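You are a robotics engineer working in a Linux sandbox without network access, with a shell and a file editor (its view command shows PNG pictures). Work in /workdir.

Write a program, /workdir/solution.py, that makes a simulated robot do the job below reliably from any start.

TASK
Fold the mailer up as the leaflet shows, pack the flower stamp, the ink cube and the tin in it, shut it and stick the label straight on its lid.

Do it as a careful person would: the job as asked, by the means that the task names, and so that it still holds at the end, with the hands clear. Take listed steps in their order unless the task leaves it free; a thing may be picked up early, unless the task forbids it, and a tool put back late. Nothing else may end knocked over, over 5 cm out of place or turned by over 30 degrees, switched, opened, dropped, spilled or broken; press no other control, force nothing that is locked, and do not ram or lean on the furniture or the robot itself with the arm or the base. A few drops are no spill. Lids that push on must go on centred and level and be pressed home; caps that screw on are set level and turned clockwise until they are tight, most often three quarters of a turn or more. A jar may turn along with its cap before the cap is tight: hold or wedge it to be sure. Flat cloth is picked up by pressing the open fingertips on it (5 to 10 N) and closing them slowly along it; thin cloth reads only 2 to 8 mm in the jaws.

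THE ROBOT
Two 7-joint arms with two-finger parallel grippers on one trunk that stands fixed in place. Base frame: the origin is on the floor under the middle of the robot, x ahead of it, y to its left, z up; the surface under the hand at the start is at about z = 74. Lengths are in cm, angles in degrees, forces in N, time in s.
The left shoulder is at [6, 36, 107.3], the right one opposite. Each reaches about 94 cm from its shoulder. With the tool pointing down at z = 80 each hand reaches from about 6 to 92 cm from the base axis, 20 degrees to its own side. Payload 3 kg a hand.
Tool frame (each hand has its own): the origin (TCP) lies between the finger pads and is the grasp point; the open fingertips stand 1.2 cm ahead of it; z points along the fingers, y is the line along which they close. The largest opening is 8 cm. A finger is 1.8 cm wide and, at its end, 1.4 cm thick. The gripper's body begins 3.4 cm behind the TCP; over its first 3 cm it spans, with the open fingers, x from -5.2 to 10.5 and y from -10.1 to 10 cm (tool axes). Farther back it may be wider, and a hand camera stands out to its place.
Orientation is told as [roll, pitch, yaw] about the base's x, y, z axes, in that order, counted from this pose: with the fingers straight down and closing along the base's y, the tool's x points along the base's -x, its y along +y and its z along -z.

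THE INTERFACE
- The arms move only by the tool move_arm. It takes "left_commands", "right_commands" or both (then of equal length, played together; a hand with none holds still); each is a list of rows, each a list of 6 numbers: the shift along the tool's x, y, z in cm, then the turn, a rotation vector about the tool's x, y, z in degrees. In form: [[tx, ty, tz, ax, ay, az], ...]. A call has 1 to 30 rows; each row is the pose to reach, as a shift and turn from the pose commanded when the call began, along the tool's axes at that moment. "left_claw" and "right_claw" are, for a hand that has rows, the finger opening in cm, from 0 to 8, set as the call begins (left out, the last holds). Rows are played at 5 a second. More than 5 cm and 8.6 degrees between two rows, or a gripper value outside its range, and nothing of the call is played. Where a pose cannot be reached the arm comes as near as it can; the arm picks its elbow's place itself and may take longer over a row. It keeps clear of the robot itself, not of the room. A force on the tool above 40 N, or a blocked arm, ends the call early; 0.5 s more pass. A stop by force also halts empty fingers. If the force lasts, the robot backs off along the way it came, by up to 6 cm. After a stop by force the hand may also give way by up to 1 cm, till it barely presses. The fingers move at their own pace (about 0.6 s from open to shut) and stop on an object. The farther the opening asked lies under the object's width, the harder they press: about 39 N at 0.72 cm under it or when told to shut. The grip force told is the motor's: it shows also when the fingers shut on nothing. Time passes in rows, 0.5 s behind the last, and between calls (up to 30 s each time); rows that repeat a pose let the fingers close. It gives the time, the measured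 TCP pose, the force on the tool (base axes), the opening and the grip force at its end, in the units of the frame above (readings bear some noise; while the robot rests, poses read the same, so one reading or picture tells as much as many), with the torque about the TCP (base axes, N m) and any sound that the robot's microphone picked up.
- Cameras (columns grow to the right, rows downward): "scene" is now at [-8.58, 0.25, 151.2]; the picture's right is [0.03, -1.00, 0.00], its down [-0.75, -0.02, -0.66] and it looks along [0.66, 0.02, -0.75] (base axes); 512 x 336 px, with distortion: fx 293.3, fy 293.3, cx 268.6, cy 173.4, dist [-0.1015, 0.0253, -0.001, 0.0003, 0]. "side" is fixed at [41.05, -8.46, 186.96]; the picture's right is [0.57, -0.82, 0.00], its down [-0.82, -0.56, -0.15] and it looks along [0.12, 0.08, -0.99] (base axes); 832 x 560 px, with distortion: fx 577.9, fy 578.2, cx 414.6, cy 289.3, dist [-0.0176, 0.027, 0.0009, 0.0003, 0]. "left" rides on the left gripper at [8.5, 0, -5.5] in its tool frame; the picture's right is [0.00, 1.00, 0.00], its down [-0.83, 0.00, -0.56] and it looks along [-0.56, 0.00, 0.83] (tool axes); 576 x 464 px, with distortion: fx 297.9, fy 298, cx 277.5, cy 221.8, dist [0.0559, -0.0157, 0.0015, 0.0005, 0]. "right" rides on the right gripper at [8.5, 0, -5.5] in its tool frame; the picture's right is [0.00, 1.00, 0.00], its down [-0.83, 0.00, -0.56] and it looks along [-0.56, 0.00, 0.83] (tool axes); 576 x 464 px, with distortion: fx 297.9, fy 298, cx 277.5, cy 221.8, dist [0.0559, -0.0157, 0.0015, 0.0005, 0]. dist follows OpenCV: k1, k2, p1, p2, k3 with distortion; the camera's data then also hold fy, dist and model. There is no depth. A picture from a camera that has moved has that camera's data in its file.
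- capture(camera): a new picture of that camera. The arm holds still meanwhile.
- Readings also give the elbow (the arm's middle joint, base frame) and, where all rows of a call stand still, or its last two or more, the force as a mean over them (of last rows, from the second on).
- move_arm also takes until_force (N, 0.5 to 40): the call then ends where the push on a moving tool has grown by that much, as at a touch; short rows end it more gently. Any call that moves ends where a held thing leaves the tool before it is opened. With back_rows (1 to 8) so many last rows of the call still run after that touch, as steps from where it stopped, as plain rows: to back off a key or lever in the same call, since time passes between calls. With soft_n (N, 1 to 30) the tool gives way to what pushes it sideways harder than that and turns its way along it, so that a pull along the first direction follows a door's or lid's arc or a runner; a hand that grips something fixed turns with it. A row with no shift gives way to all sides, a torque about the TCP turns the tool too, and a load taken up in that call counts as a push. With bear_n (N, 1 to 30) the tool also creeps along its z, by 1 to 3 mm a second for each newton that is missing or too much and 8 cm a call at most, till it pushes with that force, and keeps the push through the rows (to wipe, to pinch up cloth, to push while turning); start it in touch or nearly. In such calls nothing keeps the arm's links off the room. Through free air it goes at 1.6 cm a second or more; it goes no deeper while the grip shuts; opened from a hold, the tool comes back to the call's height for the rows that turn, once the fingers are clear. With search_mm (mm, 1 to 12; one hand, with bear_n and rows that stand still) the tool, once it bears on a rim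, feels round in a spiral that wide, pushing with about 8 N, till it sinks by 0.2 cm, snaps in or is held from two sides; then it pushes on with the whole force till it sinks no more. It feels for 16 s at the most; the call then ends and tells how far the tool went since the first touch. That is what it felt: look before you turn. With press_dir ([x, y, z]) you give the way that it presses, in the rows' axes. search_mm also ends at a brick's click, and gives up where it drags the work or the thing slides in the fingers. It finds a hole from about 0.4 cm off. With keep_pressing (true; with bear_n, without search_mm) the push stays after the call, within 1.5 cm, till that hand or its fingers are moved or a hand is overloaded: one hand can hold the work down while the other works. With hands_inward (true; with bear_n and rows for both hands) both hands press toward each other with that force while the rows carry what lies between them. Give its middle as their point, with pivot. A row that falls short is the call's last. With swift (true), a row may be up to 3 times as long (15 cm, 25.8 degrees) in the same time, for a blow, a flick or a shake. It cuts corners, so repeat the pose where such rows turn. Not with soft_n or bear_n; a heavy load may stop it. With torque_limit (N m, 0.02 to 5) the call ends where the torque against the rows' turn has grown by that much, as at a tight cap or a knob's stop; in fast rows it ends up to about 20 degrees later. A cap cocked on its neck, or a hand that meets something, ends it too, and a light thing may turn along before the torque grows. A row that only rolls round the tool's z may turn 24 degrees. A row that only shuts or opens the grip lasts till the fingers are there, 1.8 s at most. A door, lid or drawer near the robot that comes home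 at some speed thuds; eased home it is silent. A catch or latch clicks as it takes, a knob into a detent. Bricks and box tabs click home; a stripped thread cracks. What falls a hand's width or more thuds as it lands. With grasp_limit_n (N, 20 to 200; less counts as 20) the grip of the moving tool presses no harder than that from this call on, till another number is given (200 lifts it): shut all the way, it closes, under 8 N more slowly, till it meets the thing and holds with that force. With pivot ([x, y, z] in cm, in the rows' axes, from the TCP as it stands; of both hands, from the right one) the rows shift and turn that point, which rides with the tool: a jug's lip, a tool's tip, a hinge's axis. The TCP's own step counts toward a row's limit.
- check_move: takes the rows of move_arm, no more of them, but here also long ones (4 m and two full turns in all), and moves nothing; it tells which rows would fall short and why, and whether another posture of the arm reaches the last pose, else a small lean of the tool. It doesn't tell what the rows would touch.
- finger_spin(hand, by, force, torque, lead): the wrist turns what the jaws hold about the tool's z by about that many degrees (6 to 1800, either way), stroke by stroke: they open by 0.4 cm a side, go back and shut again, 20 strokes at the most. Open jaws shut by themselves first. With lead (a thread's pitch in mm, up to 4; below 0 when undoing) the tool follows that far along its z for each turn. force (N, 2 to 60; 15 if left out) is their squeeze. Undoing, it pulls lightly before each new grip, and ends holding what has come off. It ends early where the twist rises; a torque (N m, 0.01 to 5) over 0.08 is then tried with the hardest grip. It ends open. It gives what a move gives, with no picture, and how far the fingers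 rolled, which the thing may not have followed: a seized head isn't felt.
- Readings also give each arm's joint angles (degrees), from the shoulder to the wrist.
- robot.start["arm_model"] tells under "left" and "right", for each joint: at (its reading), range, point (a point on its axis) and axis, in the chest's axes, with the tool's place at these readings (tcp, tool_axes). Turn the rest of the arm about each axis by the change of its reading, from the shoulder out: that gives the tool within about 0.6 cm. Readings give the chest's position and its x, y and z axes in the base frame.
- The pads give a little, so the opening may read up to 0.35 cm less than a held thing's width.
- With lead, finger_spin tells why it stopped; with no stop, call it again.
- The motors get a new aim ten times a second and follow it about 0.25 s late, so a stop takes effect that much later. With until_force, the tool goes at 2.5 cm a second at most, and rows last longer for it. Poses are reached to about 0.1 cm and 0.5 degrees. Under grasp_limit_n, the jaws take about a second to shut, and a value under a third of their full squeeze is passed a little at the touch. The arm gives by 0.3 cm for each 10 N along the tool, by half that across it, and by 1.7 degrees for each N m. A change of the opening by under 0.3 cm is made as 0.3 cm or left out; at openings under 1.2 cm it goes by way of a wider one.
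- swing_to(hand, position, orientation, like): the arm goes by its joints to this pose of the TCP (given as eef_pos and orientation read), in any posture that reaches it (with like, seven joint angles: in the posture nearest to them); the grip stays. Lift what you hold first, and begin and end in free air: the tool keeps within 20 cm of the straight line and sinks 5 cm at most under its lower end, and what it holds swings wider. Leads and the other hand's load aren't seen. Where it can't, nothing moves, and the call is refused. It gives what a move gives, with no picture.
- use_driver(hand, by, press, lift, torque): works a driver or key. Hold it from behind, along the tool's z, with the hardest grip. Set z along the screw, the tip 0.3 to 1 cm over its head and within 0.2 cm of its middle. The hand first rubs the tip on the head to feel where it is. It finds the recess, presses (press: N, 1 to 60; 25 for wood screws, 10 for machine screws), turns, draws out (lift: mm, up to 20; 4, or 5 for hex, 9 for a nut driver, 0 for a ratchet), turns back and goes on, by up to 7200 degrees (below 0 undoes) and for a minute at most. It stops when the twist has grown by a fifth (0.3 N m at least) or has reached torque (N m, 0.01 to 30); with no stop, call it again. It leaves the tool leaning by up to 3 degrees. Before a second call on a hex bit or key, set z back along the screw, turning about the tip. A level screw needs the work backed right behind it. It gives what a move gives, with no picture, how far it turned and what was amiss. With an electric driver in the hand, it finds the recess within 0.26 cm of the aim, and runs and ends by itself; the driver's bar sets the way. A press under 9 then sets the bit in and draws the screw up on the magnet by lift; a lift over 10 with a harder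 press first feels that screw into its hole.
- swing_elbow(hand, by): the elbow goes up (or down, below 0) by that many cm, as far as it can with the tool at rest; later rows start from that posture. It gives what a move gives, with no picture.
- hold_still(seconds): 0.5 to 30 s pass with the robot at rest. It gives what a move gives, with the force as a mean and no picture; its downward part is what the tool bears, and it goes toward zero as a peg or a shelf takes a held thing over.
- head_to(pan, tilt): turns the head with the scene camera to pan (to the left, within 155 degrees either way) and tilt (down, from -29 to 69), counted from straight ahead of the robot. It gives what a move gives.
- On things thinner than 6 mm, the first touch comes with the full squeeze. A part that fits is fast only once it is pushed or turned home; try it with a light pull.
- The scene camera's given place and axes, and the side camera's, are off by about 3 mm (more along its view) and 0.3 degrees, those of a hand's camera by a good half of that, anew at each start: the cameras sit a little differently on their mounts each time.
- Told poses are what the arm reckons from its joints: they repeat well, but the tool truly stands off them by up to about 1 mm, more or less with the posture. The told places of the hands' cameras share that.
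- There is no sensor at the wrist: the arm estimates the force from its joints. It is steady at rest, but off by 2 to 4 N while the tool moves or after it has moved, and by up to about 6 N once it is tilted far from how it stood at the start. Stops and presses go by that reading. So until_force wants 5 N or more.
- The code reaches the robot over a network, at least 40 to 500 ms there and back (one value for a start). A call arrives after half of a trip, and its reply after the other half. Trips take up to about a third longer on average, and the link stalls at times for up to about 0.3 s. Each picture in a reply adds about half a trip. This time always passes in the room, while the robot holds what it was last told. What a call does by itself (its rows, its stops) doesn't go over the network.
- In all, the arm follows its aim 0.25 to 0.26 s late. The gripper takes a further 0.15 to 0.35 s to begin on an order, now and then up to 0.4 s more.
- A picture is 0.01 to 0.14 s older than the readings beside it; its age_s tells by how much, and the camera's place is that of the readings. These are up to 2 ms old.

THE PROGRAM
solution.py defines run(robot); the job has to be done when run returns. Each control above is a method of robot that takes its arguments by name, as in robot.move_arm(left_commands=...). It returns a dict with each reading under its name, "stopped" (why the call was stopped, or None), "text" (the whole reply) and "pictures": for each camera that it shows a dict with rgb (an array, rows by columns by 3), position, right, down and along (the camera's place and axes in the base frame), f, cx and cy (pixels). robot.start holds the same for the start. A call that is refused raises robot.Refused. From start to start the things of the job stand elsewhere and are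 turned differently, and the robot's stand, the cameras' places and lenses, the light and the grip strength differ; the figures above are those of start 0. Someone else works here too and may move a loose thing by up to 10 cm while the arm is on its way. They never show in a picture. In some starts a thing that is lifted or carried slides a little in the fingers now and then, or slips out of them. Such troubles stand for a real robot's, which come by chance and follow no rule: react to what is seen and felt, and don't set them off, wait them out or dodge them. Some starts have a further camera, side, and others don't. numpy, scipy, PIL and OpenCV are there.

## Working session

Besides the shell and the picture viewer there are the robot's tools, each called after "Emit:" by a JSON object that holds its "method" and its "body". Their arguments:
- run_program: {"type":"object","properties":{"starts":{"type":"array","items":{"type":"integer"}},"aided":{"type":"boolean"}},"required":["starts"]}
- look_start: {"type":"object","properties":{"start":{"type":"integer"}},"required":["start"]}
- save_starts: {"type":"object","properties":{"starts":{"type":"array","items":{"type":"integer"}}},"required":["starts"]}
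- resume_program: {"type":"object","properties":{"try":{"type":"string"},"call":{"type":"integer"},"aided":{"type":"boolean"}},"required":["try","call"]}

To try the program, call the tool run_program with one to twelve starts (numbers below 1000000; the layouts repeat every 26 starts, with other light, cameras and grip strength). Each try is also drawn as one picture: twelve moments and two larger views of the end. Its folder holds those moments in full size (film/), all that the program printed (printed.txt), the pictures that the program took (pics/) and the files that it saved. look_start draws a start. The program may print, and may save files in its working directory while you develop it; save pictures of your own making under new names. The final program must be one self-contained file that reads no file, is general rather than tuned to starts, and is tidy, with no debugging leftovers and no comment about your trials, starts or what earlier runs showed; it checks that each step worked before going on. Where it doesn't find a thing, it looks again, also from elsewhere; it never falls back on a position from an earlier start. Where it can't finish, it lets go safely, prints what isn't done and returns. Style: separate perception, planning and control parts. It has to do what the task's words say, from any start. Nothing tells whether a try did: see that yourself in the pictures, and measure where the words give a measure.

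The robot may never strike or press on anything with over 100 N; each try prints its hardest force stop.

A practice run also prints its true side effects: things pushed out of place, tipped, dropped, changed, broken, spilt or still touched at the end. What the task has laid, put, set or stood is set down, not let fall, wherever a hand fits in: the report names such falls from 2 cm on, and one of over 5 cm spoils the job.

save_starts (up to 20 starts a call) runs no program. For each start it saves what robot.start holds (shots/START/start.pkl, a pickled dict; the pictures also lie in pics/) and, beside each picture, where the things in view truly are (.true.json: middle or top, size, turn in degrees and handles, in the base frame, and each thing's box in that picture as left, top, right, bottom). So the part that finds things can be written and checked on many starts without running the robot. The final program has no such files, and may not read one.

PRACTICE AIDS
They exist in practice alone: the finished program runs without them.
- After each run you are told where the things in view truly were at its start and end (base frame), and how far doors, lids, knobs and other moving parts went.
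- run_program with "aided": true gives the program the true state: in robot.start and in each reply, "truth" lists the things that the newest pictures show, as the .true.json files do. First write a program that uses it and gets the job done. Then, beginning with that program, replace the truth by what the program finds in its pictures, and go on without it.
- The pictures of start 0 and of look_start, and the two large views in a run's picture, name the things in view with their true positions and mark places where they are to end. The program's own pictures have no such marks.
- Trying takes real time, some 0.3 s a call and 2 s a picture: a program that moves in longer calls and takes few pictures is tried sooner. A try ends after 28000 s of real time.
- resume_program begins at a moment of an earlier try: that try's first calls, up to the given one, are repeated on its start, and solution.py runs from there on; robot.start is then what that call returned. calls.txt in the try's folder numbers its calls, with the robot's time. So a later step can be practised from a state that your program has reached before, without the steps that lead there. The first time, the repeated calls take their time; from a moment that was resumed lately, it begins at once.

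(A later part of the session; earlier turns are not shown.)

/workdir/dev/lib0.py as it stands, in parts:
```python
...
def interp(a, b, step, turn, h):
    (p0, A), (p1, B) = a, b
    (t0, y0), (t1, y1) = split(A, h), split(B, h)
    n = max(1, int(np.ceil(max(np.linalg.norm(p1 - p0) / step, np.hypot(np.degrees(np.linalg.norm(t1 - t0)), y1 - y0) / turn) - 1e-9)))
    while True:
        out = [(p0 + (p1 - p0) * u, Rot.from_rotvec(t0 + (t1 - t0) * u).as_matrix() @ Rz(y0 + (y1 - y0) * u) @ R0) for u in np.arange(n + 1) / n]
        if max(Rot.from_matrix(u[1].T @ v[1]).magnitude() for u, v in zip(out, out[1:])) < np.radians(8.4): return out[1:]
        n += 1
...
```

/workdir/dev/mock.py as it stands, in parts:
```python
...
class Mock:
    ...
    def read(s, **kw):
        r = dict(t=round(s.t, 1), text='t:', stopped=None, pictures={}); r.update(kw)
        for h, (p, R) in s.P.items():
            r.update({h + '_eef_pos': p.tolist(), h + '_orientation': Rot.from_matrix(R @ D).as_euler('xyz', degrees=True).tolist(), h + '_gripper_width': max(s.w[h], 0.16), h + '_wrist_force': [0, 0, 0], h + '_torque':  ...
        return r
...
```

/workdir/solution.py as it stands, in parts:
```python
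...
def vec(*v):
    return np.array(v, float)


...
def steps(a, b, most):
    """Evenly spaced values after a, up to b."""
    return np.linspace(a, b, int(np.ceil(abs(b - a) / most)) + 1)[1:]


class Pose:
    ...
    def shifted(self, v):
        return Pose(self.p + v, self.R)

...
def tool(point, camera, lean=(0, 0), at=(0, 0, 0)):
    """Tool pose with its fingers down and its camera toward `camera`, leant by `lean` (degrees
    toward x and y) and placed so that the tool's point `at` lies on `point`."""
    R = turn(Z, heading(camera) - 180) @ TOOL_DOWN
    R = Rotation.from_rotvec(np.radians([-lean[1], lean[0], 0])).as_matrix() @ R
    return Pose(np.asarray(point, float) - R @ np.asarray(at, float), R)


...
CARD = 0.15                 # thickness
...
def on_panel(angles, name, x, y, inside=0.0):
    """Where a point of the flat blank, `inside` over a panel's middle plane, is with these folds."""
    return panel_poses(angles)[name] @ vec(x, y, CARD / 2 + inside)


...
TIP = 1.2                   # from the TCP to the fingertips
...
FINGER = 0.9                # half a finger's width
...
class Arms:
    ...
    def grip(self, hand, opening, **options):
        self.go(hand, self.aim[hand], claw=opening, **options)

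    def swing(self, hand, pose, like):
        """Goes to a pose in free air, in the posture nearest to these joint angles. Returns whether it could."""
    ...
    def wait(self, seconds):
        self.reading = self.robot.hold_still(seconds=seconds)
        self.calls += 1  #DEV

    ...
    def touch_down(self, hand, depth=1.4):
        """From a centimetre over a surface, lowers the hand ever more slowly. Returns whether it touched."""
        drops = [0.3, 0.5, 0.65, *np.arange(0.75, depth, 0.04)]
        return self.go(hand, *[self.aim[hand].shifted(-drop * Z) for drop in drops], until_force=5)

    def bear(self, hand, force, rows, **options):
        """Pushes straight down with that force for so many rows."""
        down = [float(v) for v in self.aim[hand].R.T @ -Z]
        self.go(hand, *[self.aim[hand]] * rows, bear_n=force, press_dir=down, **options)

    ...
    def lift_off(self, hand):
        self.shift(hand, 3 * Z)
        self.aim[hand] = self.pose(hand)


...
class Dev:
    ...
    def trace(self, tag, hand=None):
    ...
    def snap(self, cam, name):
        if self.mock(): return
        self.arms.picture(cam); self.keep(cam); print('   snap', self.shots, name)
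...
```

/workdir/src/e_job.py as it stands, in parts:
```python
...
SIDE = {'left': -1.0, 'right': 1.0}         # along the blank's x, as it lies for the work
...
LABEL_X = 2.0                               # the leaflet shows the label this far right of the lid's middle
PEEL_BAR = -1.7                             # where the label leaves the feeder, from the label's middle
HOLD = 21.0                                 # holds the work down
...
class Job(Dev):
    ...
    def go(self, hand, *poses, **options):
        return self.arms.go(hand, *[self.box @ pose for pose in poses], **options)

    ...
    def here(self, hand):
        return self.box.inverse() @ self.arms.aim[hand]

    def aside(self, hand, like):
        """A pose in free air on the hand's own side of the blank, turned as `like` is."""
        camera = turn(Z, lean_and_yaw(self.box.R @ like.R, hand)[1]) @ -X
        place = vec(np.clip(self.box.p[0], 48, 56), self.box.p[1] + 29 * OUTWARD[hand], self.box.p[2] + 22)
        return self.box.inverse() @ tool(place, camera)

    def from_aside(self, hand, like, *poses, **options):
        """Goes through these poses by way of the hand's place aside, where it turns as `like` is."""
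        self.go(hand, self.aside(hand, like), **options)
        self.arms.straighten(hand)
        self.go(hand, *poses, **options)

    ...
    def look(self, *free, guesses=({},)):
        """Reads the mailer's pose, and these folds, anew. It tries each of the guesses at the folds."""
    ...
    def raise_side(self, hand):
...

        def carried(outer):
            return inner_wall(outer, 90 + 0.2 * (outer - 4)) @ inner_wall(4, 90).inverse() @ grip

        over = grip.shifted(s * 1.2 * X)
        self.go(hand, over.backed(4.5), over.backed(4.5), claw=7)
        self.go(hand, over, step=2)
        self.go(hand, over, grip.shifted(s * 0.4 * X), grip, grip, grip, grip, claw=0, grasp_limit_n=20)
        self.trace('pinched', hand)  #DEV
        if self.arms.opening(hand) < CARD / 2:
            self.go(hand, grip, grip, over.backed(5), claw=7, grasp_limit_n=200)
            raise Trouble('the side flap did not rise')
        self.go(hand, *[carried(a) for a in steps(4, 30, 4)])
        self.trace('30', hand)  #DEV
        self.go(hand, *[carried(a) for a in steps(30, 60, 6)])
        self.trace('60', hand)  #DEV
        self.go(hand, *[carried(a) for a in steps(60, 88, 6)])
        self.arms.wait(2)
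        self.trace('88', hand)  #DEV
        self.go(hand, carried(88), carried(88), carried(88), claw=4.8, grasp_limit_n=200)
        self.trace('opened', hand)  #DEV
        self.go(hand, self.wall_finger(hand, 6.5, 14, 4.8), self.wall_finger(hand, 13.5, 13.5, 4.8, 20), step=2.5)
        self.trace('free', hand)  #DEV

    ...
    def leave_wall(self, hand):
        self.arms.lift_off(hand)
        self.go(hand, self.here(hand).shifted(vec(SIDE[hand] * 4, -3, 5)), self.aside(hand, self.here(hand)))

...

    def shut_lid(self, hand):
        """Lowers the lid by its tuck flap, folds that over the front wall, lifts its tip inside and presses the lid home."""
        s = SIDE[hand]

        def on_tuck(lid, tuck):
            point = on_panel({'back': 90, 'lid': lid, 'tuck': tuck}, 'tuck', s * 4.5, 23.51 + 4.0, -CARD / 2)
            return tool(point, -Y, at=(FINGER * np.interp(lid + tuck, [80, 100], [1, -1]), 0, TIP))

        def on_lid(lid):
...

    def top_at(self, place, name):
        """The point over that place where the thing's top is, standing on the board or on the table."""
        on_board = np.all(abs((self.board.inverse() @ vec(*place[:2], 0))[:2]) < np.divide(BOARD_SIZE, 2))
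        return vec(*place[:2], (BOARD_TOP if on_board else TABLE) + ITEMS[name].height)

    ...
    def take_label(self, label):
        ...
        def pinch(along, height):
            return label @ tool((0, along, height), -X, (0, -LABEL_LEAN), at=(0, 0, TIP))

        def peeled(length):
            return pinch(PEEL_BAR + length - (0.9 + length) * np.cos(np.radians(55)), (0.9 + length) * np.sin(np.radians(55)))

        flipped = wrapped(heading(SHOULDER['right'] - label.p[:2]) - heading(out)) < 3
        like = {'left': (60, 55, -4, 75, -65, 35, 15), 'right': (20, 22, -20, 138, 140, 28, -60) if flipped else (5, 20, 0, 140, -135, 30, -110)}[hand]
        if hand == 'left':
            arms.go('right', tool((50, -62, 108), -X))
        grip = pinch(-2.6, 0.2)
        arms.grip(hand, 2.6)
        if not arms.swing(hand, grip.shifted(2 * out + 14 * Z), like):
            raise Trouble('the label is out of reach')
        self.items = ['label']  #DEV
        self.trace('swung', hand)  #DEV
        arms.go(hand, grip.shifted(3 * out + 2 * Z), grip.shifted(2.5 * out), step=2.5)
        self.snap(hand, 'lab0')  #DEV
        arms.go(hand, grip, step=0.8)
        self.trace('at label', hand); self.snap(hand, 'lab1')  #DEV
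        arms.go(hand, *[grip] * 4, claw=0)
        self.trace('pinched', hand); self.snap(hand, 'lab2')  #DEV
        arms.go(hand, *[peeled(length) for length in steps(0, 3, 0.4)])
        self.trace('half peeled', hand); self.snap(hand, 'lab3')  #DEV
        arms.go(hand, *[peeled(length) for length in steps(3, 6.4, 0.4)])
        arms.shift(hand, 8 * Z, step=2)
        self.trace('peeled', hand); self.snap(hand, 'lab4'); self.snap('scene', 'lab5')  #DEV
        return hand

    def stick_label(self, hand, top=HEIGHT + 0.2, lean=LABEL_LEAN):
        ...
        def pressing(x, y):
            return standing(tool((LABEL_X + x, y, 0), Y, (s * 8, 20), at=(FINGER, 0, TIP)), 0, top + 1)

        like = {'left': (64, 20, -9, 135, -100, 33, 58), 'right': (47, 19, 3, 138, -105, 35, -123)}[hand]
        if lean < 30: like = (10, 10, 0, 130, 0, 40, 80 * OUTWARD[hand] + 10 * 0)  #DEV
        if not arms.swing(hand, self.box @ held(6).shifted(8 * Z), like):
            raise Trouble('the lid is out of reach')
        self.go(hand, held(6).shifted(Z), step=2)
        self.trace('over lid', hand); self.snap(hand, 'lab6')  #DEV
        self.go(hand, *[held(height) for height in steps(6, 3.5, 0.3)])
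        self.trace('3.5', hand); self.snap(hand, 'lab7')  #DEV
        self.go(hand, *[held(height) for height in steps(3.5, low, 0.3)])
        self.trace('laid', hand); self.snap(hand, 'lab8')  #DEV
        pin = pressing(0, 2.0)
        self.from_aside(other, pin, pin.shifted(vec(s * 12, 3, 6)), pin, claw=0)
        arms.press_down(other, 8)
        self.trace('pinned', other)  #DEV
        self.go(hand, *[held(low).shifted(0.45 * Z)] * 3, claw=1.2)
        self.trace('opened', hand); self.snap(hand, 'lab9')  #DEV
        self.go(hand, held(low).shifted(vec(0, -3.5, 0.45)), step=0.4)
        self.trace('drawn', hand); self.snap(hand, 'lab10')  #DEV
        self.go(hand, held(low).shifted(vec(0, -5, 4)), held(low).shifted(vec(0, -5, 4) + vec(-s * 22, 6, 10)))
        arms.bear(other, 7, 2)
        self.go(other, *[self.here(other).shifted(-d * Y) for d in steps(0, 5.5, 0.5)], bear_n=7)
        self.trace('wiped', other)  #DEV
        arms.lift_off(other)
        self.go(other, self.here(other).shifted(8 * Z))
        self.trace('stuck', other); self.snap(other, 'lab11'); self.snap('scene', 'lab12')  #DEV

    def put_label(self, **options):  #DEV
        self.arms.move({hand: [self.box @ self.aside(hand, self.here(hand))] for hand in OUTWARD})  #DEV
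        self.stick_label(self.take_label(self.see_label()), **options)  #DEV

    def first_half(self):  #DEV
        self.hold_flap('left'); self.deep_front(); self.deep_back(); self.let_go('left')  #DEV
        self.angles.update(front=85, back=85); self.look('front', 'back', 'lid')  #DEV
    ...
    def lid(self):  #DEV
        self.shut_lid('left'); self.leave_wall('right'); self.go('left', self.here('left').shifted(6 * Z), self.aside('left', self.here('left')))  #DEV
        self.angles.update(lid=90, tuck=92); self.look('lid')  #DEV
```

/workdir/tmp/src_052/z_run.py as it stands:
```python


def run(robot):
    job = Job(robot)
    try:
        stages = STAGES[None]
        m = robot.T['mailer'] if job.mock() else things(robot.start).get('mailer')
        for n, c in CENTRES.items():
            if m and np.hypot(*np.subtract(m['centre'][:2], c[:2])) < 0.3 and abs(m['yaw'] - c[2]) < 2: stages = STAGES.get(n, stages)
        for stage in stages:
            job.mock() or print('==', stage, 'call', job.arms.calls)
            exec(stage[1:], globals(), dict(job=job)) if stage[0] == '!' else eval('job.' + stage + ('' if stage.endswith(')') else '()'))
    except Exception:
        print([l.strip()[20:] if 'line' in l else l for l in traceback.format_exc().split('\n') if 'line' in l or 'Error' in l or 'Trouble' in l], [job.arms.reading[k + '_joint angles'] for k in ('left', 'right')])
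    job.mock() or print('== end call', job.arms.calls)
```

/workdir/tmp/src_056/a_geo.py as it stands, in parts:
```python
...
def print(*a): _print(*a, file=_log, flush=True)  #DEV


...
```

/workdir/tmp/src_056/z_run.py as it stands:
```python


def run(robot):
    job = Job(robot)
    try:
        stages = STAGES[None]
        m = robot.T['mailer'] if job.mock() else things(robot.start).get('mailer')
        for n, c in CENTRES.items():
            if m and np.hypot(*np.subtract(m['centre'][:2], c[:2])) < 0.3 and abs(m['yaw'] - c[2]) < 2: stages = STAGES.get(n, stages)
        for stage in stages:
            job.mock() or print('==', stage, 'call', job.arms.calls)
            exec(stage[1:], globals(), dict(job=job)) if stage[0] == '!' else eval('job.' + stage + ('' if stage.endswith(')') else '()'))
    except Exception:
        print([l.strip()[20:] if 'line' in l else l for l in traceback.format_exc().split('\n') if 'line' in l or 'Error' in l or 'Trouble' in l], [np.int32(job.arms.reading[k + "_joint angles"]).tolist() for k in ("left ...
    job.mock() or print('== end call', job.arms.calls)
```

```bash
cd /workdir; cat src/d_truth.py src/z_run.py build; ls runs/058_start0 runs/058_start0/film; cat runs/058_start0/calls.txt | tail -70 | cut -c1-150
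```

```text
NAMES = {'front wall': 'front', 'back wall': 'back', 'lid': 'lid', 'tuck flap': 'tuck'}
for _h in ('left', 'right'):
    for _a, _b in (('outer wall', 'outer'), ('wall top', 'top'), ('inner wall', 'inner'), ('front ear', 'front ear'), ('back ear', 'back ear'), ('lid wing', 'wing')): NAMES[f'{_h} {_a}'] = f'{_h} {_b}'
def things(r):
    t = r.get('truth') or []
    if isinstance(t, dict): t = t['things']
    return {x['name']: x for x in t}
def short(n): return {'front': 'F', 'back': 'B'}.get(n) or (n if ' ' not in n else n[0].upper() + ''.join(w[0] for w in n.split()[1:]))
class Dev:
    seen = {}
    def mock(self): return type(self.arms.robot).__name__ in ('Mock', 'Rec')
    def true_box(self):
        m = self.arms.robot.T['mailer'] if self.mock() else things(self.arms.reading)['mailer']
        return flat_pose(*m['centre'][:2], 74, m['yaw'])
    def true_item(self, name):
        if not self.mock():
            for t in (things(self.arms.robot.start), things(self.arms.reading)): self.known = {**getattr(self, 'known', {}), **t}
        t = self.arms.robot.T[name] if self.mock() else self.known[name]
        return flat_pose(*t['centre'][:2], t['centre'][2] if name == 'label' else t.get('foot_top_z', (0, 74.9))[1], t['yaw'])
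    def true_angles(self):
        for n, t in things(self.arms.reading).items():
            if n[7:] in NAMES: self.seen[NAMES[n[7:]]] = t['now']
        return self.seen
    def trace(self, tag, hand=None):
        if self.mock(): self.arms.robot.tag = tag; return
        r = self.arms.reading; T = things(r); m = T.get('mailer'); self.true_angles()
        guess = ''
        for n, k, sg in (('front wall', 'front ear', -1), ('back wall', 'back ear', 1)):
            for h in ('right', 'left'):
                e = T.get(f'mailer {h} {k}')
                if m and e and 'mailer ' + n not in T and abs(e['now']) < 4:
                    q = flat_pose(*m['centre'], m['yaw']).inverse() @ e['centre']; guess += f" {n[0]}~{np.degrees(np.arctan2(q[2], sg * q[1] - DEPTH)):.0f}"; break
        if getattr(self, 'items', 0): guess = ' '.join(f"{n[:3]}{(self.box.inverse() @ T[n]['centre']).round(1)}/{T[n]['tilt']}/{wrapped(T[n]['yaw'] - self.box.yaw):.0f}" for n in ('tin', 'ink cube', 'flower stamp', 'label') if n in T and n in self.items); m = None; T = {}
        print(f"{r['t']:.0f} {tag}:{guess}", m and f"({m['centre'][0]},{m['centre'][1]},{m['centre'][2] - 74:.1f} {m['yaw']:.0f} {m['tilt']})", ' '.join(f"{short(v)}={T['mailer ' + k]['now']:.0f}" for k, v in NAMES.items() if 'mailer ' + k in T and abs(T['mailer ' + k]['now']) > 1.5),
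              *([] if hand is None else [f"| {hand[0]} p={(self.box.inverse() @ self.arms.pose(hand)).p} F={(self.box.R.T @ self.arms.force(hand)).round(1)} w={self.arms.opening(hand)}" + (f" H={self.arms.force(OTHER[hand])[2]:.0f}" if abs(self.arms.force(OTHER[hand])[2]) > 4 else '') + f" q={np.array(r[hand + '_joint angles']).astype(int)}"]))
    shots = 0
    def keep(self, cam):
        r = self.arms.shot; self.shots += 1
        pickle.dump(dict(pic=r['pictures'][cam], truth=r.get('truth'), box=self.box and (self.box.p, self.box.R), angles=dict(self.angles), true_angles=dict(self.seen), correction=(self.correction.p, self.correction.R)), open(f'v{self.shots:02d}_{cam}.pkl', 'wb'))
    def pretend(self):
        self.box = self.true_box(); self.label = self.true_item('label'); self.board = self.true_item('project board')
        self.room = Room(*find_table_span(View(self.arms.robot.start['pictures']['scene'])), self.board, self.label) if 'scene' in self.arms.robot.start.get('pictures', {}) else None
    def compare(self, free=()):
        T = things(self.arms.shot)
        if 'mailer' not in T: return print('   look', self.shots, self.box.p[:2], f'{self.box.yaw:.1f}', {short(n): round(self.angles[n]) for n in free})
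        m = T['mailer']; true = flat_pose(*m['centre'][:2], 74, m['yaw']); e = true.inverse() @ self.box
        for n, t in T.items():
            if n[7:] in NAMES: self.seen[NAMES[n[7:]]] = t['now']
        print('   look', self.shots, 'err', e.p[:2], f'{e.yaw:.1f}', ' '.join(f"{short(n)}={self.angles[n]:.0f}/{self.seen.get(n, -99):.0f}" for n in free))
        if np.linalg.norm(e.p) > 0.45 or abs(e.yaw) > 2: self.box = true; print('   TRUTH USED')
    def compare_item(self, name, item):
        t = things(self.arms.shot).get(name)
        print('   see', self.shots, name, item and (t and ((item.p[:2] - t['centre'][:2]), round(wrapped(item.yaw - t['yaw'], 0, 90), 1)) or item.p), '' if item else t)
    def snap(self, cam, name):
        if self.mock(): return
        self.arms.picture(cam); self.keep(cam); print('   snap', self.shots, name)
    def save(self, stage):
        if self.room is None: return
        f = lambda P: [*P.p.round(3).tolist(), *Rotation.from_matrix(P.R).as_rotvec().round(6).tolist()]
        open('states.txt', 'a').write(repr((self.arms.calls, stage[:30], dict(box=f(self.box), board=f(self.board), label=f(self.label), correction=f(self.correction), span=(float(self.room.edge), float(self.room.leaflet)), angles={k: round(float(v), 1) for k, v in self.angles.items()}, pressing=self.arms.pressing))) + '\n')
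    def restore(self, calls, state):
        g = lambda v: Pose(v[:3], Rotation.from_rotvec(v[3:]).as_matrix())
        self.box, self.board, self.label, self.correction = (g(state[k]) for k in ('box', 'board', 'label', 'correction'))
        self.room = Room(*state['span'], self.board, self.label); self.angles = state['angles']; self.arms.pressing = state['pressing']; self.arms.calls = calls


def run(robot):
    job = Job(robot)
    if job.mock(): robot.job, robot.outlines = job, mailer_outlines
    try:
        stages = STAGES[None]
        m = robot.T['mailer'] if job.mock() else things(robot.start).get('mailer')
        for n, c in CENTRES.items():
            if m and np.hypot(*np.subtract(m['centre'][:2], c[:2])) < 0.3 and abs(m['yaw'] - c[2]) < 2: stages = STAGES.get(n, stages)
        for stage in stages:
            job.mock() or print('==', stage[:30], 'call', job.arms.calls)
            job.mock() or job.save(stage)
            exec(stage[1:], globals(), dict(job=job)) if stage[0] == '!' else eval('job.' + stage + ('' if stage.endswith(')') else '()'))
    except Exception:
        print([l.strip()[20:] if 'line' in l else l for l in traceback.format_exc().split('\n') if 'line' in l or 'Error' in l or 'Trouble' in l], [np.int32(job.arms.reading[k + "_joint angles"]).tolist() for k in ("left", "right")])
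    job.mock() or print('== end call', job.arms.calls)
#!/usr/bin/env python3
import sys; sys.path.insert(0, '/workdir/dev')
from layouts import layout
S = {None: []}; keys = [None]
for a in sys.argv[1:]:
    if a[0] == '<':
        run, call = a[1:].split(':'); st = [x for x in map(eval, open(f'/workdir/runs/{run}/states.txt')) if x[0] == int(call)][-1]
        S[None].append(f'!job.restore({st[0]}, {st[2]})')
    elif a[0] == '@': keys = [int(n) for n in a[1:].split(',')]
    else:
        for k in keys: S.setdefault(k, []).extend('survey clear_board raise_front place_blank crease_back first_half left_half move_over right_half pack_all wings lid put_label'.split() if a == 'all' else [a])
C = {n: [*layout(n)['mailer']['centre'][:2], layout(n)['mailer']['yaw']] for n in S if n is not None}
open('/workdir/solution.py', 'w').write(''.join(open(f'/workdir/src/{f}.py').read() for f in 'a_geo b_blank bb_see bc_plan c_ctrl d_truth e_job z_run'.split()) + f'STAGES = {S}\nCENTRES = {C}\n')
runs/058_start0:
calls.txt
film
film.png
log.txt
pics
printed.txt
solution.py
states.txt
v01_left.pkl
v02_left.pkl
v03_scene.pkl
v04_left.pkl
v05_left.pkl
v06_left.pkl
v07_scene.pkl
v08_left.pkl
v09_left.pkl
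v10_left.pkl
v11_scene.pkl
v12_left.pkl
v13_scene.pkl
v14_scene.pkl
v15_scene.pkl
v16_scene.pkl
v17_right.pkl
v18_right.pkl
v19_right.pkl
v20_right.pkl
v21_right.pkl
v22_right.pkl
v23_scene.pkl
v24_right.pkl
v25_right.pkl
v26_right.pkl
v27_right.pkl
v28_right.pkl
v29_left.pkl
v30_scene.pkl

runs/058_start0/film:
00_0s.png
01_38s.png
02_81s.png
03_141s.png
04_205s.png
05_289s.png
06_403s.png
07_548s.png
08_641s.png
09_723s.png
10_801s.png
11_848s.png
287 695.3 s move_arm
288 697.2 s swing_elbow
289 700.8 s move_arm
290 702.9 s move_arm
291 704.6 s move_arm
292 706.5 s move_arm
293 708.3 s move_arm
294 710.2 s move_arm
295 717.1 s hold_still
296 719.5 s move_arm
297 722.8 s move_arm
298 723.2 s capture
299 725.3 s move_arm
300 728.2 s move_arm
301 731.0 s move_arm
302 732.7 s move_arm
303 735.4 s move_arm
304 738.4 s move_arm
305 742.3 s hold_still
306 746.0 s move_arm
307 748.1 s move_arm
308 750.7 s move_arm
309 753.2 s move_arm
310 756.1 s move_arm
311 757.3 s move_arm
312 763.2 s hold_still
313 764.3 s move_arm
314 767.7 s move_arm
315 770.4 s move_arm
316 770.9 s capture
317 773.6 s move_arm
318 776.0 s move_arm
319 776.5 s capture
320 779.3 s move_arm
321 783.0 s swing_to
322 785.2 s move_arm
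323 785.6 s capture
324 787.5 s move_arm
325 788.0 s capture
326 789.8 s move_arm
327 791.3 s move_arm
328 791.8 s capture
329 794.5 s move_arm
330 795.0 s capture
331 797.9 s move_arm
332 799.6 s move_arm
333 800.1 s capture
334 800.7 s capture
335 807.3 s swing_to
336 809.0 s move_arm
337 809.4 s capture
338 812.4 s move_arm
339 812.8 s capture
340 815.5 s move_arm
341 816.0 s capture
342 823.1 s move_arm
343 826.0 s move_arm
344 830.0 s move_arm
345 831.8 s move_arm
346 833.3 s move_arm
347 833.8 s capture
348 836.7 s move_arm
349 837.1 s capture
350 839.8 s move_arm
351 841.2 s move_arm
352 844.3 s move_arm
353 845.4 s move_arm
354 846.8 s move_arm
355 847.2 s capture
356 847.8 s capture
```

View /workdir/runs/058_start0/film.png

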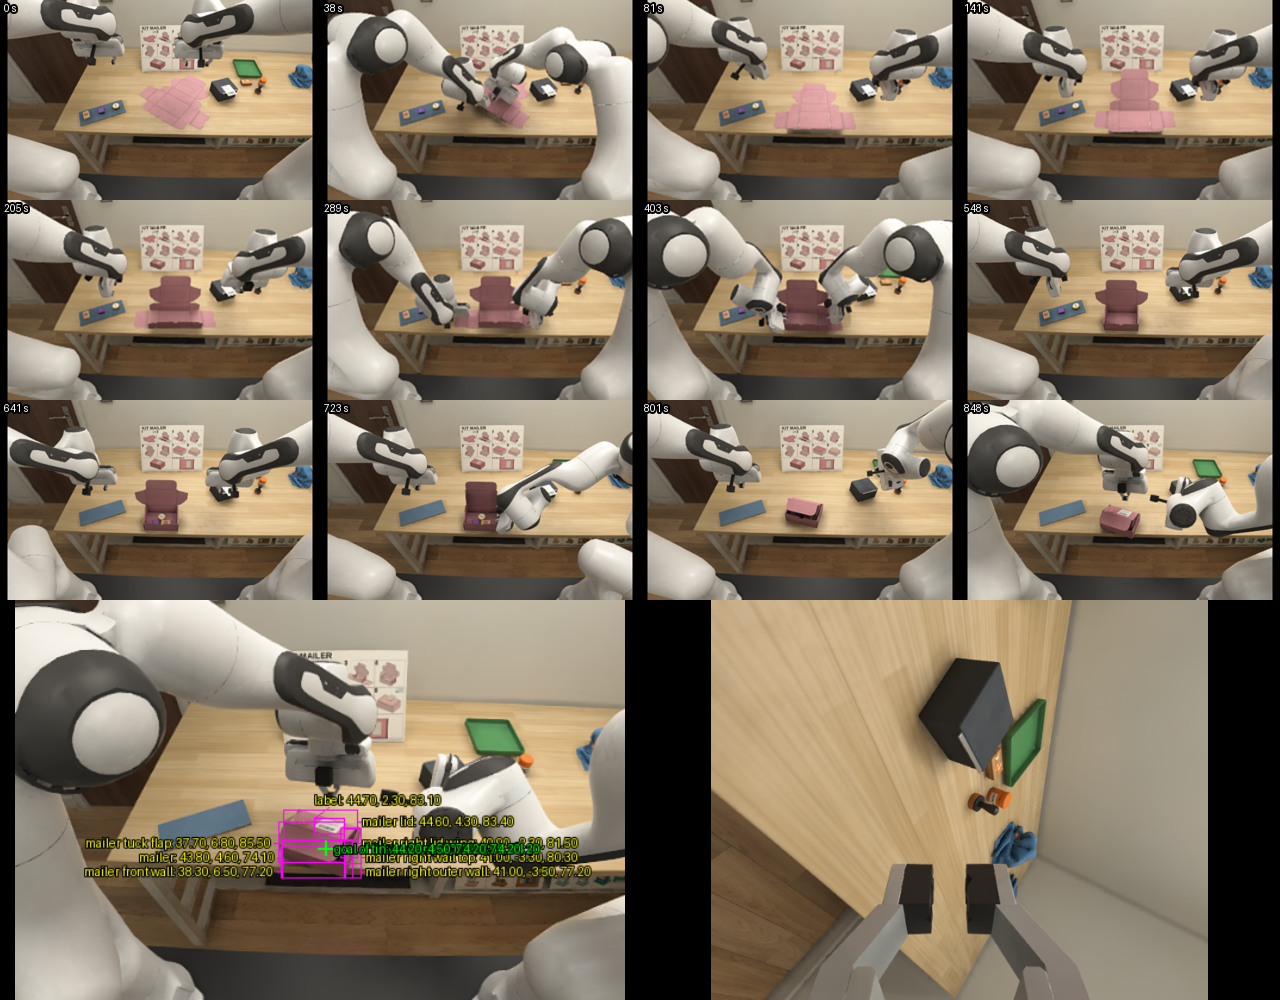

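```bash
cd /workdir; grep -l "shut:" runs/*/log.txt runs/*/printed.txt 2>/dev/null; for f in $(grep -l "shut:" runs/*/log.txt runs/*/printed.txt 2>/dev/null); do echo $f; grep -E "to lid|lid 90|tuck 72|tuck up|tuck in|let go|pressed: .*tuck|shut:" $f | cut -c1-220; done
```

```text
runs/058_start0/log.txt
runs/058_start0/log.txt
723 to lid: (45.8,4.3,0.1 -90 0) F=90 B=89 lid=2 Lt=96 Ro=90 Rt=89 Ri=90 Rfe=90 Rbe=90 Rw=96 | l p=[-29.09   1.95  22.15] F=[-0.1  1.4  0.9] w=0.0 H=22 q=[ 19 -12 -15 150  -5  41   7]
735 lid 90: (45.4,4.4,0.1 -88 0) F=90 tuck=59 Lfe=90 Lw=98 Ro=90 Rt=89 Ri=90 Rfe=90 Rbe=90 Rw=130 | l p=[-4.6  -9.93  7.43] F=[-1.6  1.   3.9] w=0.0 H=21 q=[ 41  10   0 154  -1  15  43]
742 tuck 72: (45.5,4.4,0.1 -88 0) F=91 tuck=91 Lfe=90 Lw=98 Ro=90 Rt=89 Ri=90 Rfe=90 Rbe=90 Rw=125 | l p=[-4.6  -8.16  4.59] F=[-1.5 -1.3  0.5] w=0.0 H=20 q=[ 39  16   0 151  -1  11  41]
746 tuck up: (45.7,4.4,0.1 -89 0) lid=44 tuck=114 Lt=96 Lw=98 Ro=90 Rt=89 Ri=90 Rfe=90 Rbe=90 Rw=96 | l p=[-4.58 -4.74 10.99] F=[-0.5 -3.   2.1] w=0.0 H=20 q=[ 37   8   0 148   0  23  37]
748 tuck in: (45.9,4.3,0.1 -90 0) F=91 tuck=109 Lt=96 Lfe=90 Lw=98 Ro=90 Rt=90 Ri=90 Rfe=90 Rw=102 | l p=[-4.56 -6.06  7.94] F=[-1.3 -1.4  2.7] w=0.0 H=21 q=[ 38  12   0 149   0  18  39]
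751 let go: (46.1,4.2,0.3 -92 1) F=91 lid=40 tuck=114 Lw=98 Ro=90 Rt=90 Ri=90 Rfe=90 Rbe=90 Rw=96 | l p=[-3.12 -2.8  14.6 ] F=[-1.2 -1.6  1.9] w=0.0 H=20 q=[ 37   5   0 143   0  30  37]
756 pressed: (47.2,3.5,0.1 -99 0) F=91 lid=67 tuck=113 Lt=96 Lw=98 Ro=90 Rt=90 Ri=90 Rfe=90 Rw=101 | l p=[-3.05 -3.51  8.32] F=[-7.5 -4.5 15.8] w=0.0 H=22 q=[ 36  14   1 144   0  19  38]
763 shut: (47.2,3.5,0.1 -99 0) F=91 lid=63 tuck=110 Lw=98 Ro=90 Rt=90 Ri=90 Rfe=90 Rbe=90 Rw=101 | l p=[-2.99 -3.55 10.77] F=[-0.8 -0.3  1.3] w=0.0 H=22 q=[ 37  10   1 144  -1  24  39]
```

```bash
cd /workdir; R=runs/058_start0; python3 dev/show.py tmp/a.png 0.7 0 0 576 464 $R/v19_right.pkl $R/v20_right.pkl $R/v21_right.pkl $R/v22_right.pkl $R/v24_right.pkl $R/v25_right.pkl $R/v26_right.pkl $R/v27_right.pkl $R/v28_right.pkl; cat dev/show.py; python3 - <<'E'
import pickle
for n in ('v19_right','v20_right','v21_right','v22_right','v24_right','v25_right','v26_right','v28_right'):
    d=pickle.load(open(f'/workdir/runs/058_start0/{n}.pkl','rb'))
    t=d['truth']; t=t['things'] if isinstance(t,dict) else t
    print(n,[{k:v for k,v in x.items() if k!='box'} for x in t if x['name']=='label'])
E
```

```text
import sys, pickle, numpy as np, cv2
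# show.py out scale x0 y0 x1 y1 files...
out, k = sys.argv[1], float(sys.argv[2]); x0, y0, x1, y1 = map(int, sys.argv[3:7]); ims = []
for f in sys.argv[7:]:
    im = np.uint8(pickle.load(open(f, 'rb'))['pic']['rgb'])[y0:y1, x0:x1, ::-1] if f.endswith('pkl') else cv2.imread(f)[y0:y1, x0:x1]
    im = cv2.resize(im, None, fx=k, fy=k, interpolation=cv2.INTER_CUBIC if k > 1 else cv2.INTER_AREA); cv2.putText(im, f.split('/')[-1][:12], (3, 14), 0, 0.5, (0, 255, 255), 1); ims.append(im)
h, w = max(i.shape[0] for i in ims), max(i.shape[1] for i in ims); n = max(1, min(len(ims), 1400 // w))
ims = [np.pad(i, ((0, h - i.shape[0]), (0, w - i.shape[1]), (0, 0))) for i in ims] + [np.zeros((h, w, 3), np.uint8)] * (-len(ims) % n)
cv2.imwrite(out, np.vstack([np.hstack(ims[i:i + n]) for i in range(0, len(ims), n)]))
v19_right [{'name': 'label', 'centre': [63.3, -33.8, 81.5], 'size': [5.6, 8.0, 0.0], 'yaw': -69.0, 'tilt': 0, 'foot_top_z': [81.4, 81.6]}]
v20_right [{'name': 'label', 'centre': [63.6, -33.7, 82.3], 'size': [5.6, 8.0, 0.0], 'yaw': -69.0, 'tilt': 0, 'foot_top_z': [81.5, 83.1]}]
v21_right [{'name': 'label', 'centre': [64.8, -33.3, 83.4], 'size': [5.6, 8.0, 0.0], 'yaw': -69.0, 'tilt': 27, 'foot_top_z': [81.5, 85.3]}]
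v22_right [{'name': 'label', 'centre': [65.7, -32.9, 93.5], 'size': [5.6, 8.0, 0.0], 'yaw': -69.0, 'tilt': 43, 'foot_top_z': [90.8, 96.2]}]
v24_right [{'name': 'label', 'centre': [53.5, -0.3, 85.3], 'size': [5.6, 8.0, 0.0], 'yaw': -105.0, 'tilt': 42, 'foot_top_z': [82.6, 88.0]}]
v25_right [{'name': 'label', 'centre': [50.2, 0.6, 82.6], 'size': [5.6, 8.0, 0.0], 'yaw': -105.0, 'tilt': 27, 'foot_top_z': [80.7, 84.5]}]
v26_right [{'name': 'label', 'centre': [49.5, 0.8, 81.4], 'size': [5.6, 8.0, 0.0], 'yaw': -105.0, 'tilt': 1, 'foot_top_z': [80.4, 82.4]}]
v28_right [{'name': 'label', 'centre': [49.2, 0.9, 80.8], 'size': [5.6, 8.0, 0.0], 'yaw': -105.0, 'tilt': 7, 'foot_top_z': [80.4, 81.1]}]
```

View /workdir/tmp/a.png

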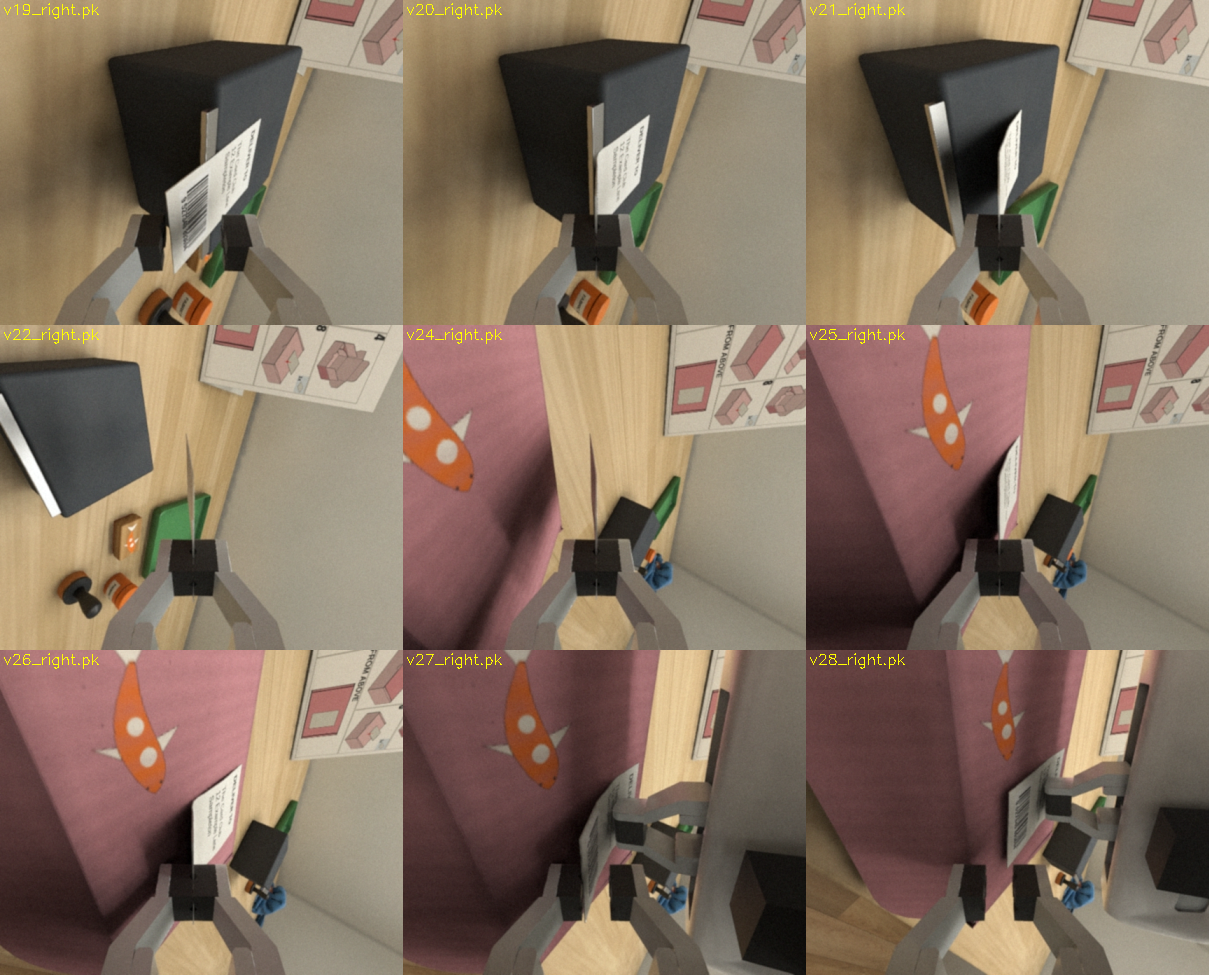

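```bash
cd /workdir; python3 - <<'E'
import re
s=open('src/e_job.py').read()
a=s.index('    def shut_lid(self, hand):'); b=s.index('    def top_at(self')
s=s[:a]+'''    def tuck_in(self, hand):
        """Lowers the lid by its tuck flap till the other hand's finger stops it, folds the flap and leads its tip inside the front wall."""
        s = SIDE[hand]

        def on_tuck(lid, tuck):
            rolled = np.interp(lid + tuck, [80, 100], [FINGER, -FINGER])
            point = on_panel({'back': 90, 'lid': lid, 'tuck': tuck}, 'tuck', s * 3.0, 23.51 + 3.5 + rolled, -CARD / 2)
            return tool(point, -Y, at=(rolled, 0, TIP))

        def way(*folds):
            return [on_tuck(*fold) for fold in folds]

        start = on_tuck(-18, 0)
        self.trace('to lid', hand)  #DEV
        self.from_aside(hand, start, start.shifted(vec(s * 14, -3, 7)), start.shifted(7 * Z), start, claw=0)
        self.go(hand, *[on_tuck(a, np.interp(a, [0, 40], [0, 11])) for a in steps(-18, 68, 5)])
        self.trace('lid 68', hand)  #DEV
        self.go(hand, *way((70, 20), (71, 30), (71, 45)), step=0.6)
        self.trace('tuck 45', hand)  #DEV
        self.go(hand, *way((71, 60), (70, 75), (68, 87)), step=0.6)
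        self.trace('tuck 87', hand)  #DEV
        self.go(hand, *way((62, 98), (56, 109), (54, 117)), step=0.6)
        self.arms.wait(3)
        self.trace('tuck up', hand)  #DEV
        self.go(hand, *way((60, 116), (66, 113), (71, 109)), step=0.6)
        self.trace('tuck in', hand)  #DEV
        inside = on_tuck(71, 109)
        self.go(hand, inside.shifted(-2 * Y), inside.shifted(vec(0, -4, 2)), inside.shifted(vec(0, -4, 11)), step=2)
        self.trace('let go', hand)  #DEV

    def press_lid(self, hand):
        def on_lid(lid):
            return tool(on_panel({'back': 90, 'lid': lid}, 'lid', 0, 22.0, -CARD / 2), -Y, at=(FINGER, 0, TIP))

        self.go(hand, on_lid(55).shifted(3 * Z), *[on_lid(a) for a in steps(55, 85, 3)])
        self.trace('lid 85', hand)  #DEV
        self.arms.bear(hand, 15, 10)
        self.trace('pressed', hand)  #DEV
        self.arms.lift_off(hand)
        self.arms.wait(5)
        self.trace('shut', hand)  #DEV

'''+s[b:]
s=s.replace("""        self.shut_lid('left'); self.leave_wall('right'); self.go('left', self.here('left').shifted(6 * Z), self.aside('left', self.here('left')))  #DEV
        self.angles.update(lid=90, tuck=92); self.look('lid')  #DEV""","""        self.tuck_in('left'); self.leave_wall('right'); self.trace('holder gone'); self.press_lid('left'); self.go('left', self.here('left').shifted(6 * Z), self.aside('left', self.here('left')))  #DEV
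        self.look('lid', guesses=({'lid': 90, 'tuck': 90}, {'lid': 68, 'tuck': 105}, {'lid': 45, 'tuck': 55}))  #DEV""")
s=s.replace("""        grip = pinch(-2.6, 0.2)
        arms.grip(hand, 2.6)
        if not arms.swing(hand, grip.shifted(2 * out + 14 * Z), like):""","""        under, grip = pinch(-2.6, 0.2), pinch(-2.6, 0.95)
        arms.grip(hand, 2.6)
        if not arms.swing(hand, under.shifted(2 * out + 14 * Z), like):""")
s=s.replace("""        arms.go(hand, grip.shifted(3 * out + 2 * Z), grip.shifted(2.5 * out), step=2.5)
        self.snap(hand, 'lab0')  #DEV
        arms.go(hand, grip, step=0.8)
        self.trace('at label', hand); self.snap(hand, 'lab1')  #DEV""","""        arms.go(hand, under.shifted(3 * out + 2 * Z), under.shifted(2.5 * out), step=2.5)
        arms.go(hand, under, grip, step=0.8)
        self.trace('at label', hand); self.snap(hand, 'lab1')  #DEV""")
s=s.replace("""            return pinch(PEEL_BAR + length - (0.9 + length) * np.cos(np.radians(55)), (0.9 + length) * np.sin(np.radians(55)))""",
"""            slope = np.radians(np.interp(length, [0, 2], [38, 52]))
            return pinch(PEEL_BAR + length - (1.6 + length) * np.cos(slope), (1.6 + length) * np.sin(slope))""")
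s=s.replace("PEEL_BAR = -1.7 ","PEEL_BAR = -1.35")
s=s.replace("steps(3, 6.4, 0.4)","steps(3, 5.8, 0.4)")
s=s.replace("""self.trace('pinched', hand); self.snap(hand, 'lab2')""","self.trace('pinched', hand)").replace("self.trace('half peeled', hand); self.snap(hand, 'lab3')","self.trace('half peeled', hand)").replace("self.snap(hand, 'lab4'); self.snap('scene', 'lab5')","self.snap(hand, 'lab4')").replace("self.trace('3.5', hand); self.snap(hand, 'lab7')","self.trace('3.5', hand)").replace("self.trace('over lid', hand); self.snap(hand, 'lab6')","self.trace('over lid', hand)").replace("self.trace('opened', hand); self.snap(hand, 'lab9')","self.trace('opened', hand)")
s=s.replace("""        arms.bear(other, 7, 2)
        self.go(other, *[self.here(other).shifted(-d * Y) for d in steps(0, 5.5, 0.5)], bear_n=7)
        self.trace('wiped', other)  #DEV
        arms.lift_off(other)
        self.go(other, self.here(other).shifted(8 * Z))
""","""        arms.lift_off(other)
        for y in (2.7, 0, -2.7):
            dab = tool((LABEL_X, y, top + 1), -Y, at=(0, 0, TIP))
            self.go(other, dab.shifted(1.5 * Z), dab, claw=2)
            arms.touch_down(other, 1.8)
            arms.bear(other, 10, 4)
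            self.trace('dabbed', other)  #DEV
            arms.lift_off(other)
        self.go(other, self.here(other).shifted(8 * Z))
""")
open('src/e_job.py','w').write(s)
E
grep -n "lid" runs/058_start0/states.txt | cut -c1-60; ./build '<058_start0:298' lid put_label; python3 -c "import ast;ast.parse(open('solution.py').read())"
```

```text
1:(215, 'pack_all', {'box': [45.8, 4.2, 74.0, 0.0, 0.0, -1.5
2:(267, 'wings', {'box': [46.023, 4.121, 74.0, 0.0, 0.0, -1.
3:(298, 'lid', {'box': [45.929, 4.102, 74.0, -0.0, -0.0, -1.
4:(316, 'put_label', {'box': [49.6, 2.7, 74.0, -0.0, -0.0, -
```

Emit:
{"method": "resume_program", "body": {"try": "058_start0", "call": 298, "aided": true}}

```text
start 0: the program ran to its end; ended at 749 s after 9 calls; force stops 0; side effects: kit box flap is still touched; kit box right dust is still touched; kit box right side is still touched; kit box right roll is still touched; kit box right inner is still touched; picture: runs/059_start0/film.png
truly, at the start (base frame, cm): mailer middle [57.5, -1.6, 74.1], turned -125.0 degrees; flower stamp middle [47.2, 45.4, 75.8], turned 29.0 degrees; mailer inside top [57.8, -1.8, 74.2], turned -125.0 degrees; ink cube middle [50.6, 37.9, 75.8], turned 19.0 degrees; tin middle [54.1, 30.3, 75.7], turned 25.0 degrees; label middle [63.3, -33.8, 81.5], turned -69.0 degrees; mailer right outer wall middle [50.8, -11.2, 74.1], turned to -0.0 degrees (shut 90.0, open 0.0); mailer right back ear middle [58.5, -15.6, 74.1], turned to 0.0 degrees (shut 90.0, open 0.0); mailer right wall top middle [48.9, -13.9, 74.1], turned to 0.0 degrees (shut 90.0, open 0.0); mailer right inner wall middle [47.1, -16.6, 74.1], turned to 0.0 degrees (shut 90.0, open 0.0); mailer back wall middle [64.9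, -6.7, 74.1], turned to -0.0 degrees (shut 90.0, open 0.0); mailer right front ear middle [44.0, -5.6, 74.1], turned to -0.0 degrees (shut 90.0, open 0.0); mailer right lid wing middle [66.5, -20.1, 74.1], turned to 0.0 degrees (shut 90.0, open 0.0); project board middle [50.6, 37.9, 74.4], turned 25.0 degrees; mailer front wall middle [50.2, 3.5, 74.1], turned to 0.0 degrees (shut 90.0, open 0.0); mailer lid middle [72.1, -11.7, 74.1], turned to 0.0 degrees (shut 90.0, open 0.0)
truly, at the end (base frame, cm): mailer middle [43.8, 5.3, 74.2], turned -77.0 degrees; flower stamp middle [42.4, 2.5, 75.2], turned 103.0 degrees; mailer inside top [44.2, 5.4, 74.3], turned -77.0 degrees; ink cube middle [41.2, 7.8, 75.2], turned 103.0 degrees; tin middle [45.7, 5.7, 75.1], turned 78.0 degrees; label middle [63.3, -33.8, 81.5], turned -69.0 degrees; mailer right lid wing middle [45.0, -2.0, 81.5], turned to 101.0 degrees (shut 90.0, open 0.0); mailer right wall top middle [45.7, -2.9, 80.3], turned to 89.9 degrees (shut 90.0, open 0.0); mailer tuck flap middle [37.3, 3.7, 86.9], turned to 22.5 degrees (shut 90.0, open 0.0); mailer right front ear middle [42.5, -3.6, 77.1], turned to 89.5 degrees (shut 90.0, open 0.0); mailer right outer wall middle [45.7, -3.1, 77.2], turned to 89.6 degrees (shut 90.0, open 0.0); mailer right inner wall middle [45.6, -2.6, 77.3], turned to 89.4 degrees (shut 90.0, open 0.0); mailer lid middle [44.7, 5.4, 83.4], turned to 57.6 degrees (shut 90.0, open 0.0); mailer front wall middle [38.1, 4.0, 77.2], turned to 89.6 degrees (shut 90.0, open 0.0); mailer left lid wing middle [41.7, 12.4, 81.6], turned to 97.9 degrees (shut 90.0, open 0.0); mailer left wall top middle [41.9, 13.4, 80.4], turned to 96.0 degrees (shut 90.0, open 0.0)
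truly, parts that move: mailer right outer wall turns from 90 (shut) to 0 (open) degrees: -0 at the start, -0 to 90.4 on the way, 89.6 at the end; mailer right back ear turns from 90 (shut) to 0 (open) degrees: 0 at the start, 0 to 0 on the way, 0 at the end; mailer right wall top turns from 90 (shut) to 0 (open) degrees: 0 at the start, 0 to 89.9 on the way, 89.9 at the end; mailer right inner wall turns from 90 (shut) to 0 (open) degrees: 0 at the start, 0 to 90 on the way, 89.4 at the end; mailer back wall turns from 90 (shut) to 0 (open) degrees: -0 at the start, -0 to 89.4 on the way, 89.4 at the end; mailer right front ear turns from 90 (shut) to 0 (open) degrees: -0 at the start, -0 to 90.2 on the way, 89.5 at the end; mailer right lid wing turns from 90 (shut) to 0 (open) degrees: 0 at the start, -1.2 to 163.4 on the way, 101 at the end; mailer front wall turns from 90 (shut) to 0 (open) degrees: 0 at the start, 0 to 89.6 on the way, 89.6 at the end
```

```bash
cd /workdir; cut -c1-300 runs/059_start0/log.txt
```

```text
== !job.restore(298, {'box': [45. call 0
== lid call 298
723 to lid: (45.8,4.3,0.1 -90 0) F=90 B=89 lid=2 Lt=96 Li=83 Ro=90 Rt=89 Ri=90 Rfe=90 Rw=96 | l p=[-29.09   1.92  22.17] F=[0.1 1.1 0.9] w=0.0 H=22 q=[ 19 -12 -15 150  -5  41   7]
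733 lid 68: (45.4,4.4,0.1 -88 0) F=90 lid=65 tuck=20 Lt=96 Lw=98 Ro=90 Rt=89 Ri=90 Rfe=90 Rw=109 | l p=[-3.   -8.23 12.56] F=[-1.7 -1.6  3. ] w=0.0 H=21 q=[ 39   3   2 150   0  25  42]
735 tuck 45: (45.4,4.4,0.1 -88 0) F=90 lid=77 tuck=23 Lt=96 Lw=98 Ro=90 Rt=89 Ri=90 Rfe=90 Rw=129 | l p=[-3.03 -8.24 10.07] F=[ 0.5 -2.9  4.5] w=0.0 H=22 q=[ 39   7   2 150  -1  21  43]
737 tuck 87: (46.1,4.1,0.1 -92 0) F=90 lid=80 tuck=46 Lt=96 Lw=98 Ro=90 Rt=89 Ri=90 Rfe=90 Rw=130 | l p=[-3.12 -7.    9.32] F=[-2.8 -6.5  3.2] w=0.0 H=21 q=[ 38  10   2 148  -1  21  42]
744 tuck up: (46.1,4.1,0.1 -92 0) F=90 lid=70 tuck=22 Lt=96 Lw=98 Ro=90 Rt=89 Ri=90 Rfe=90 Rw=114 | l p=[-3.06 -4.86 11.43] F=[-0.3 -0.2  1.2] w=0.0 H=22 q=[ 37   8   1 146  -1  25  40]
746 tuck in: (46.1,4.1,0.1 -92 0) F=90 lid=77 tuck=22 Lt=96 Lw=98 Ro=89 Rt=90 Ri=90 Rfe=90 Rw=140 | l p=[-3.06 -5.39  9.93] F=[-11.1   6.1  34.6] w=0.0 H=20 q=[ 37  10   2 147  -1  20  40]
   >> 748.3 c307 ['left hand out of reach, approached as far as the arm can: row 6 (row 6: the arm would meet the other arm; short by 1.2 cm and 0.0 degrees)']
['line 1610, in run', 'e 1, in <module>', 'line 1595, in lid', 'line 1340, in tuck_in', 'line 823, in go', 'line 639, in go', 'line 589, in move', "    raise Trouble('a move was cut short')", '<run_path>.Trouble: a move was cut short'] [[40, -1, 3, 153, 0, 28, 43], [147, -55, -109, 149, 42, -27, -10
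== end call 307
```

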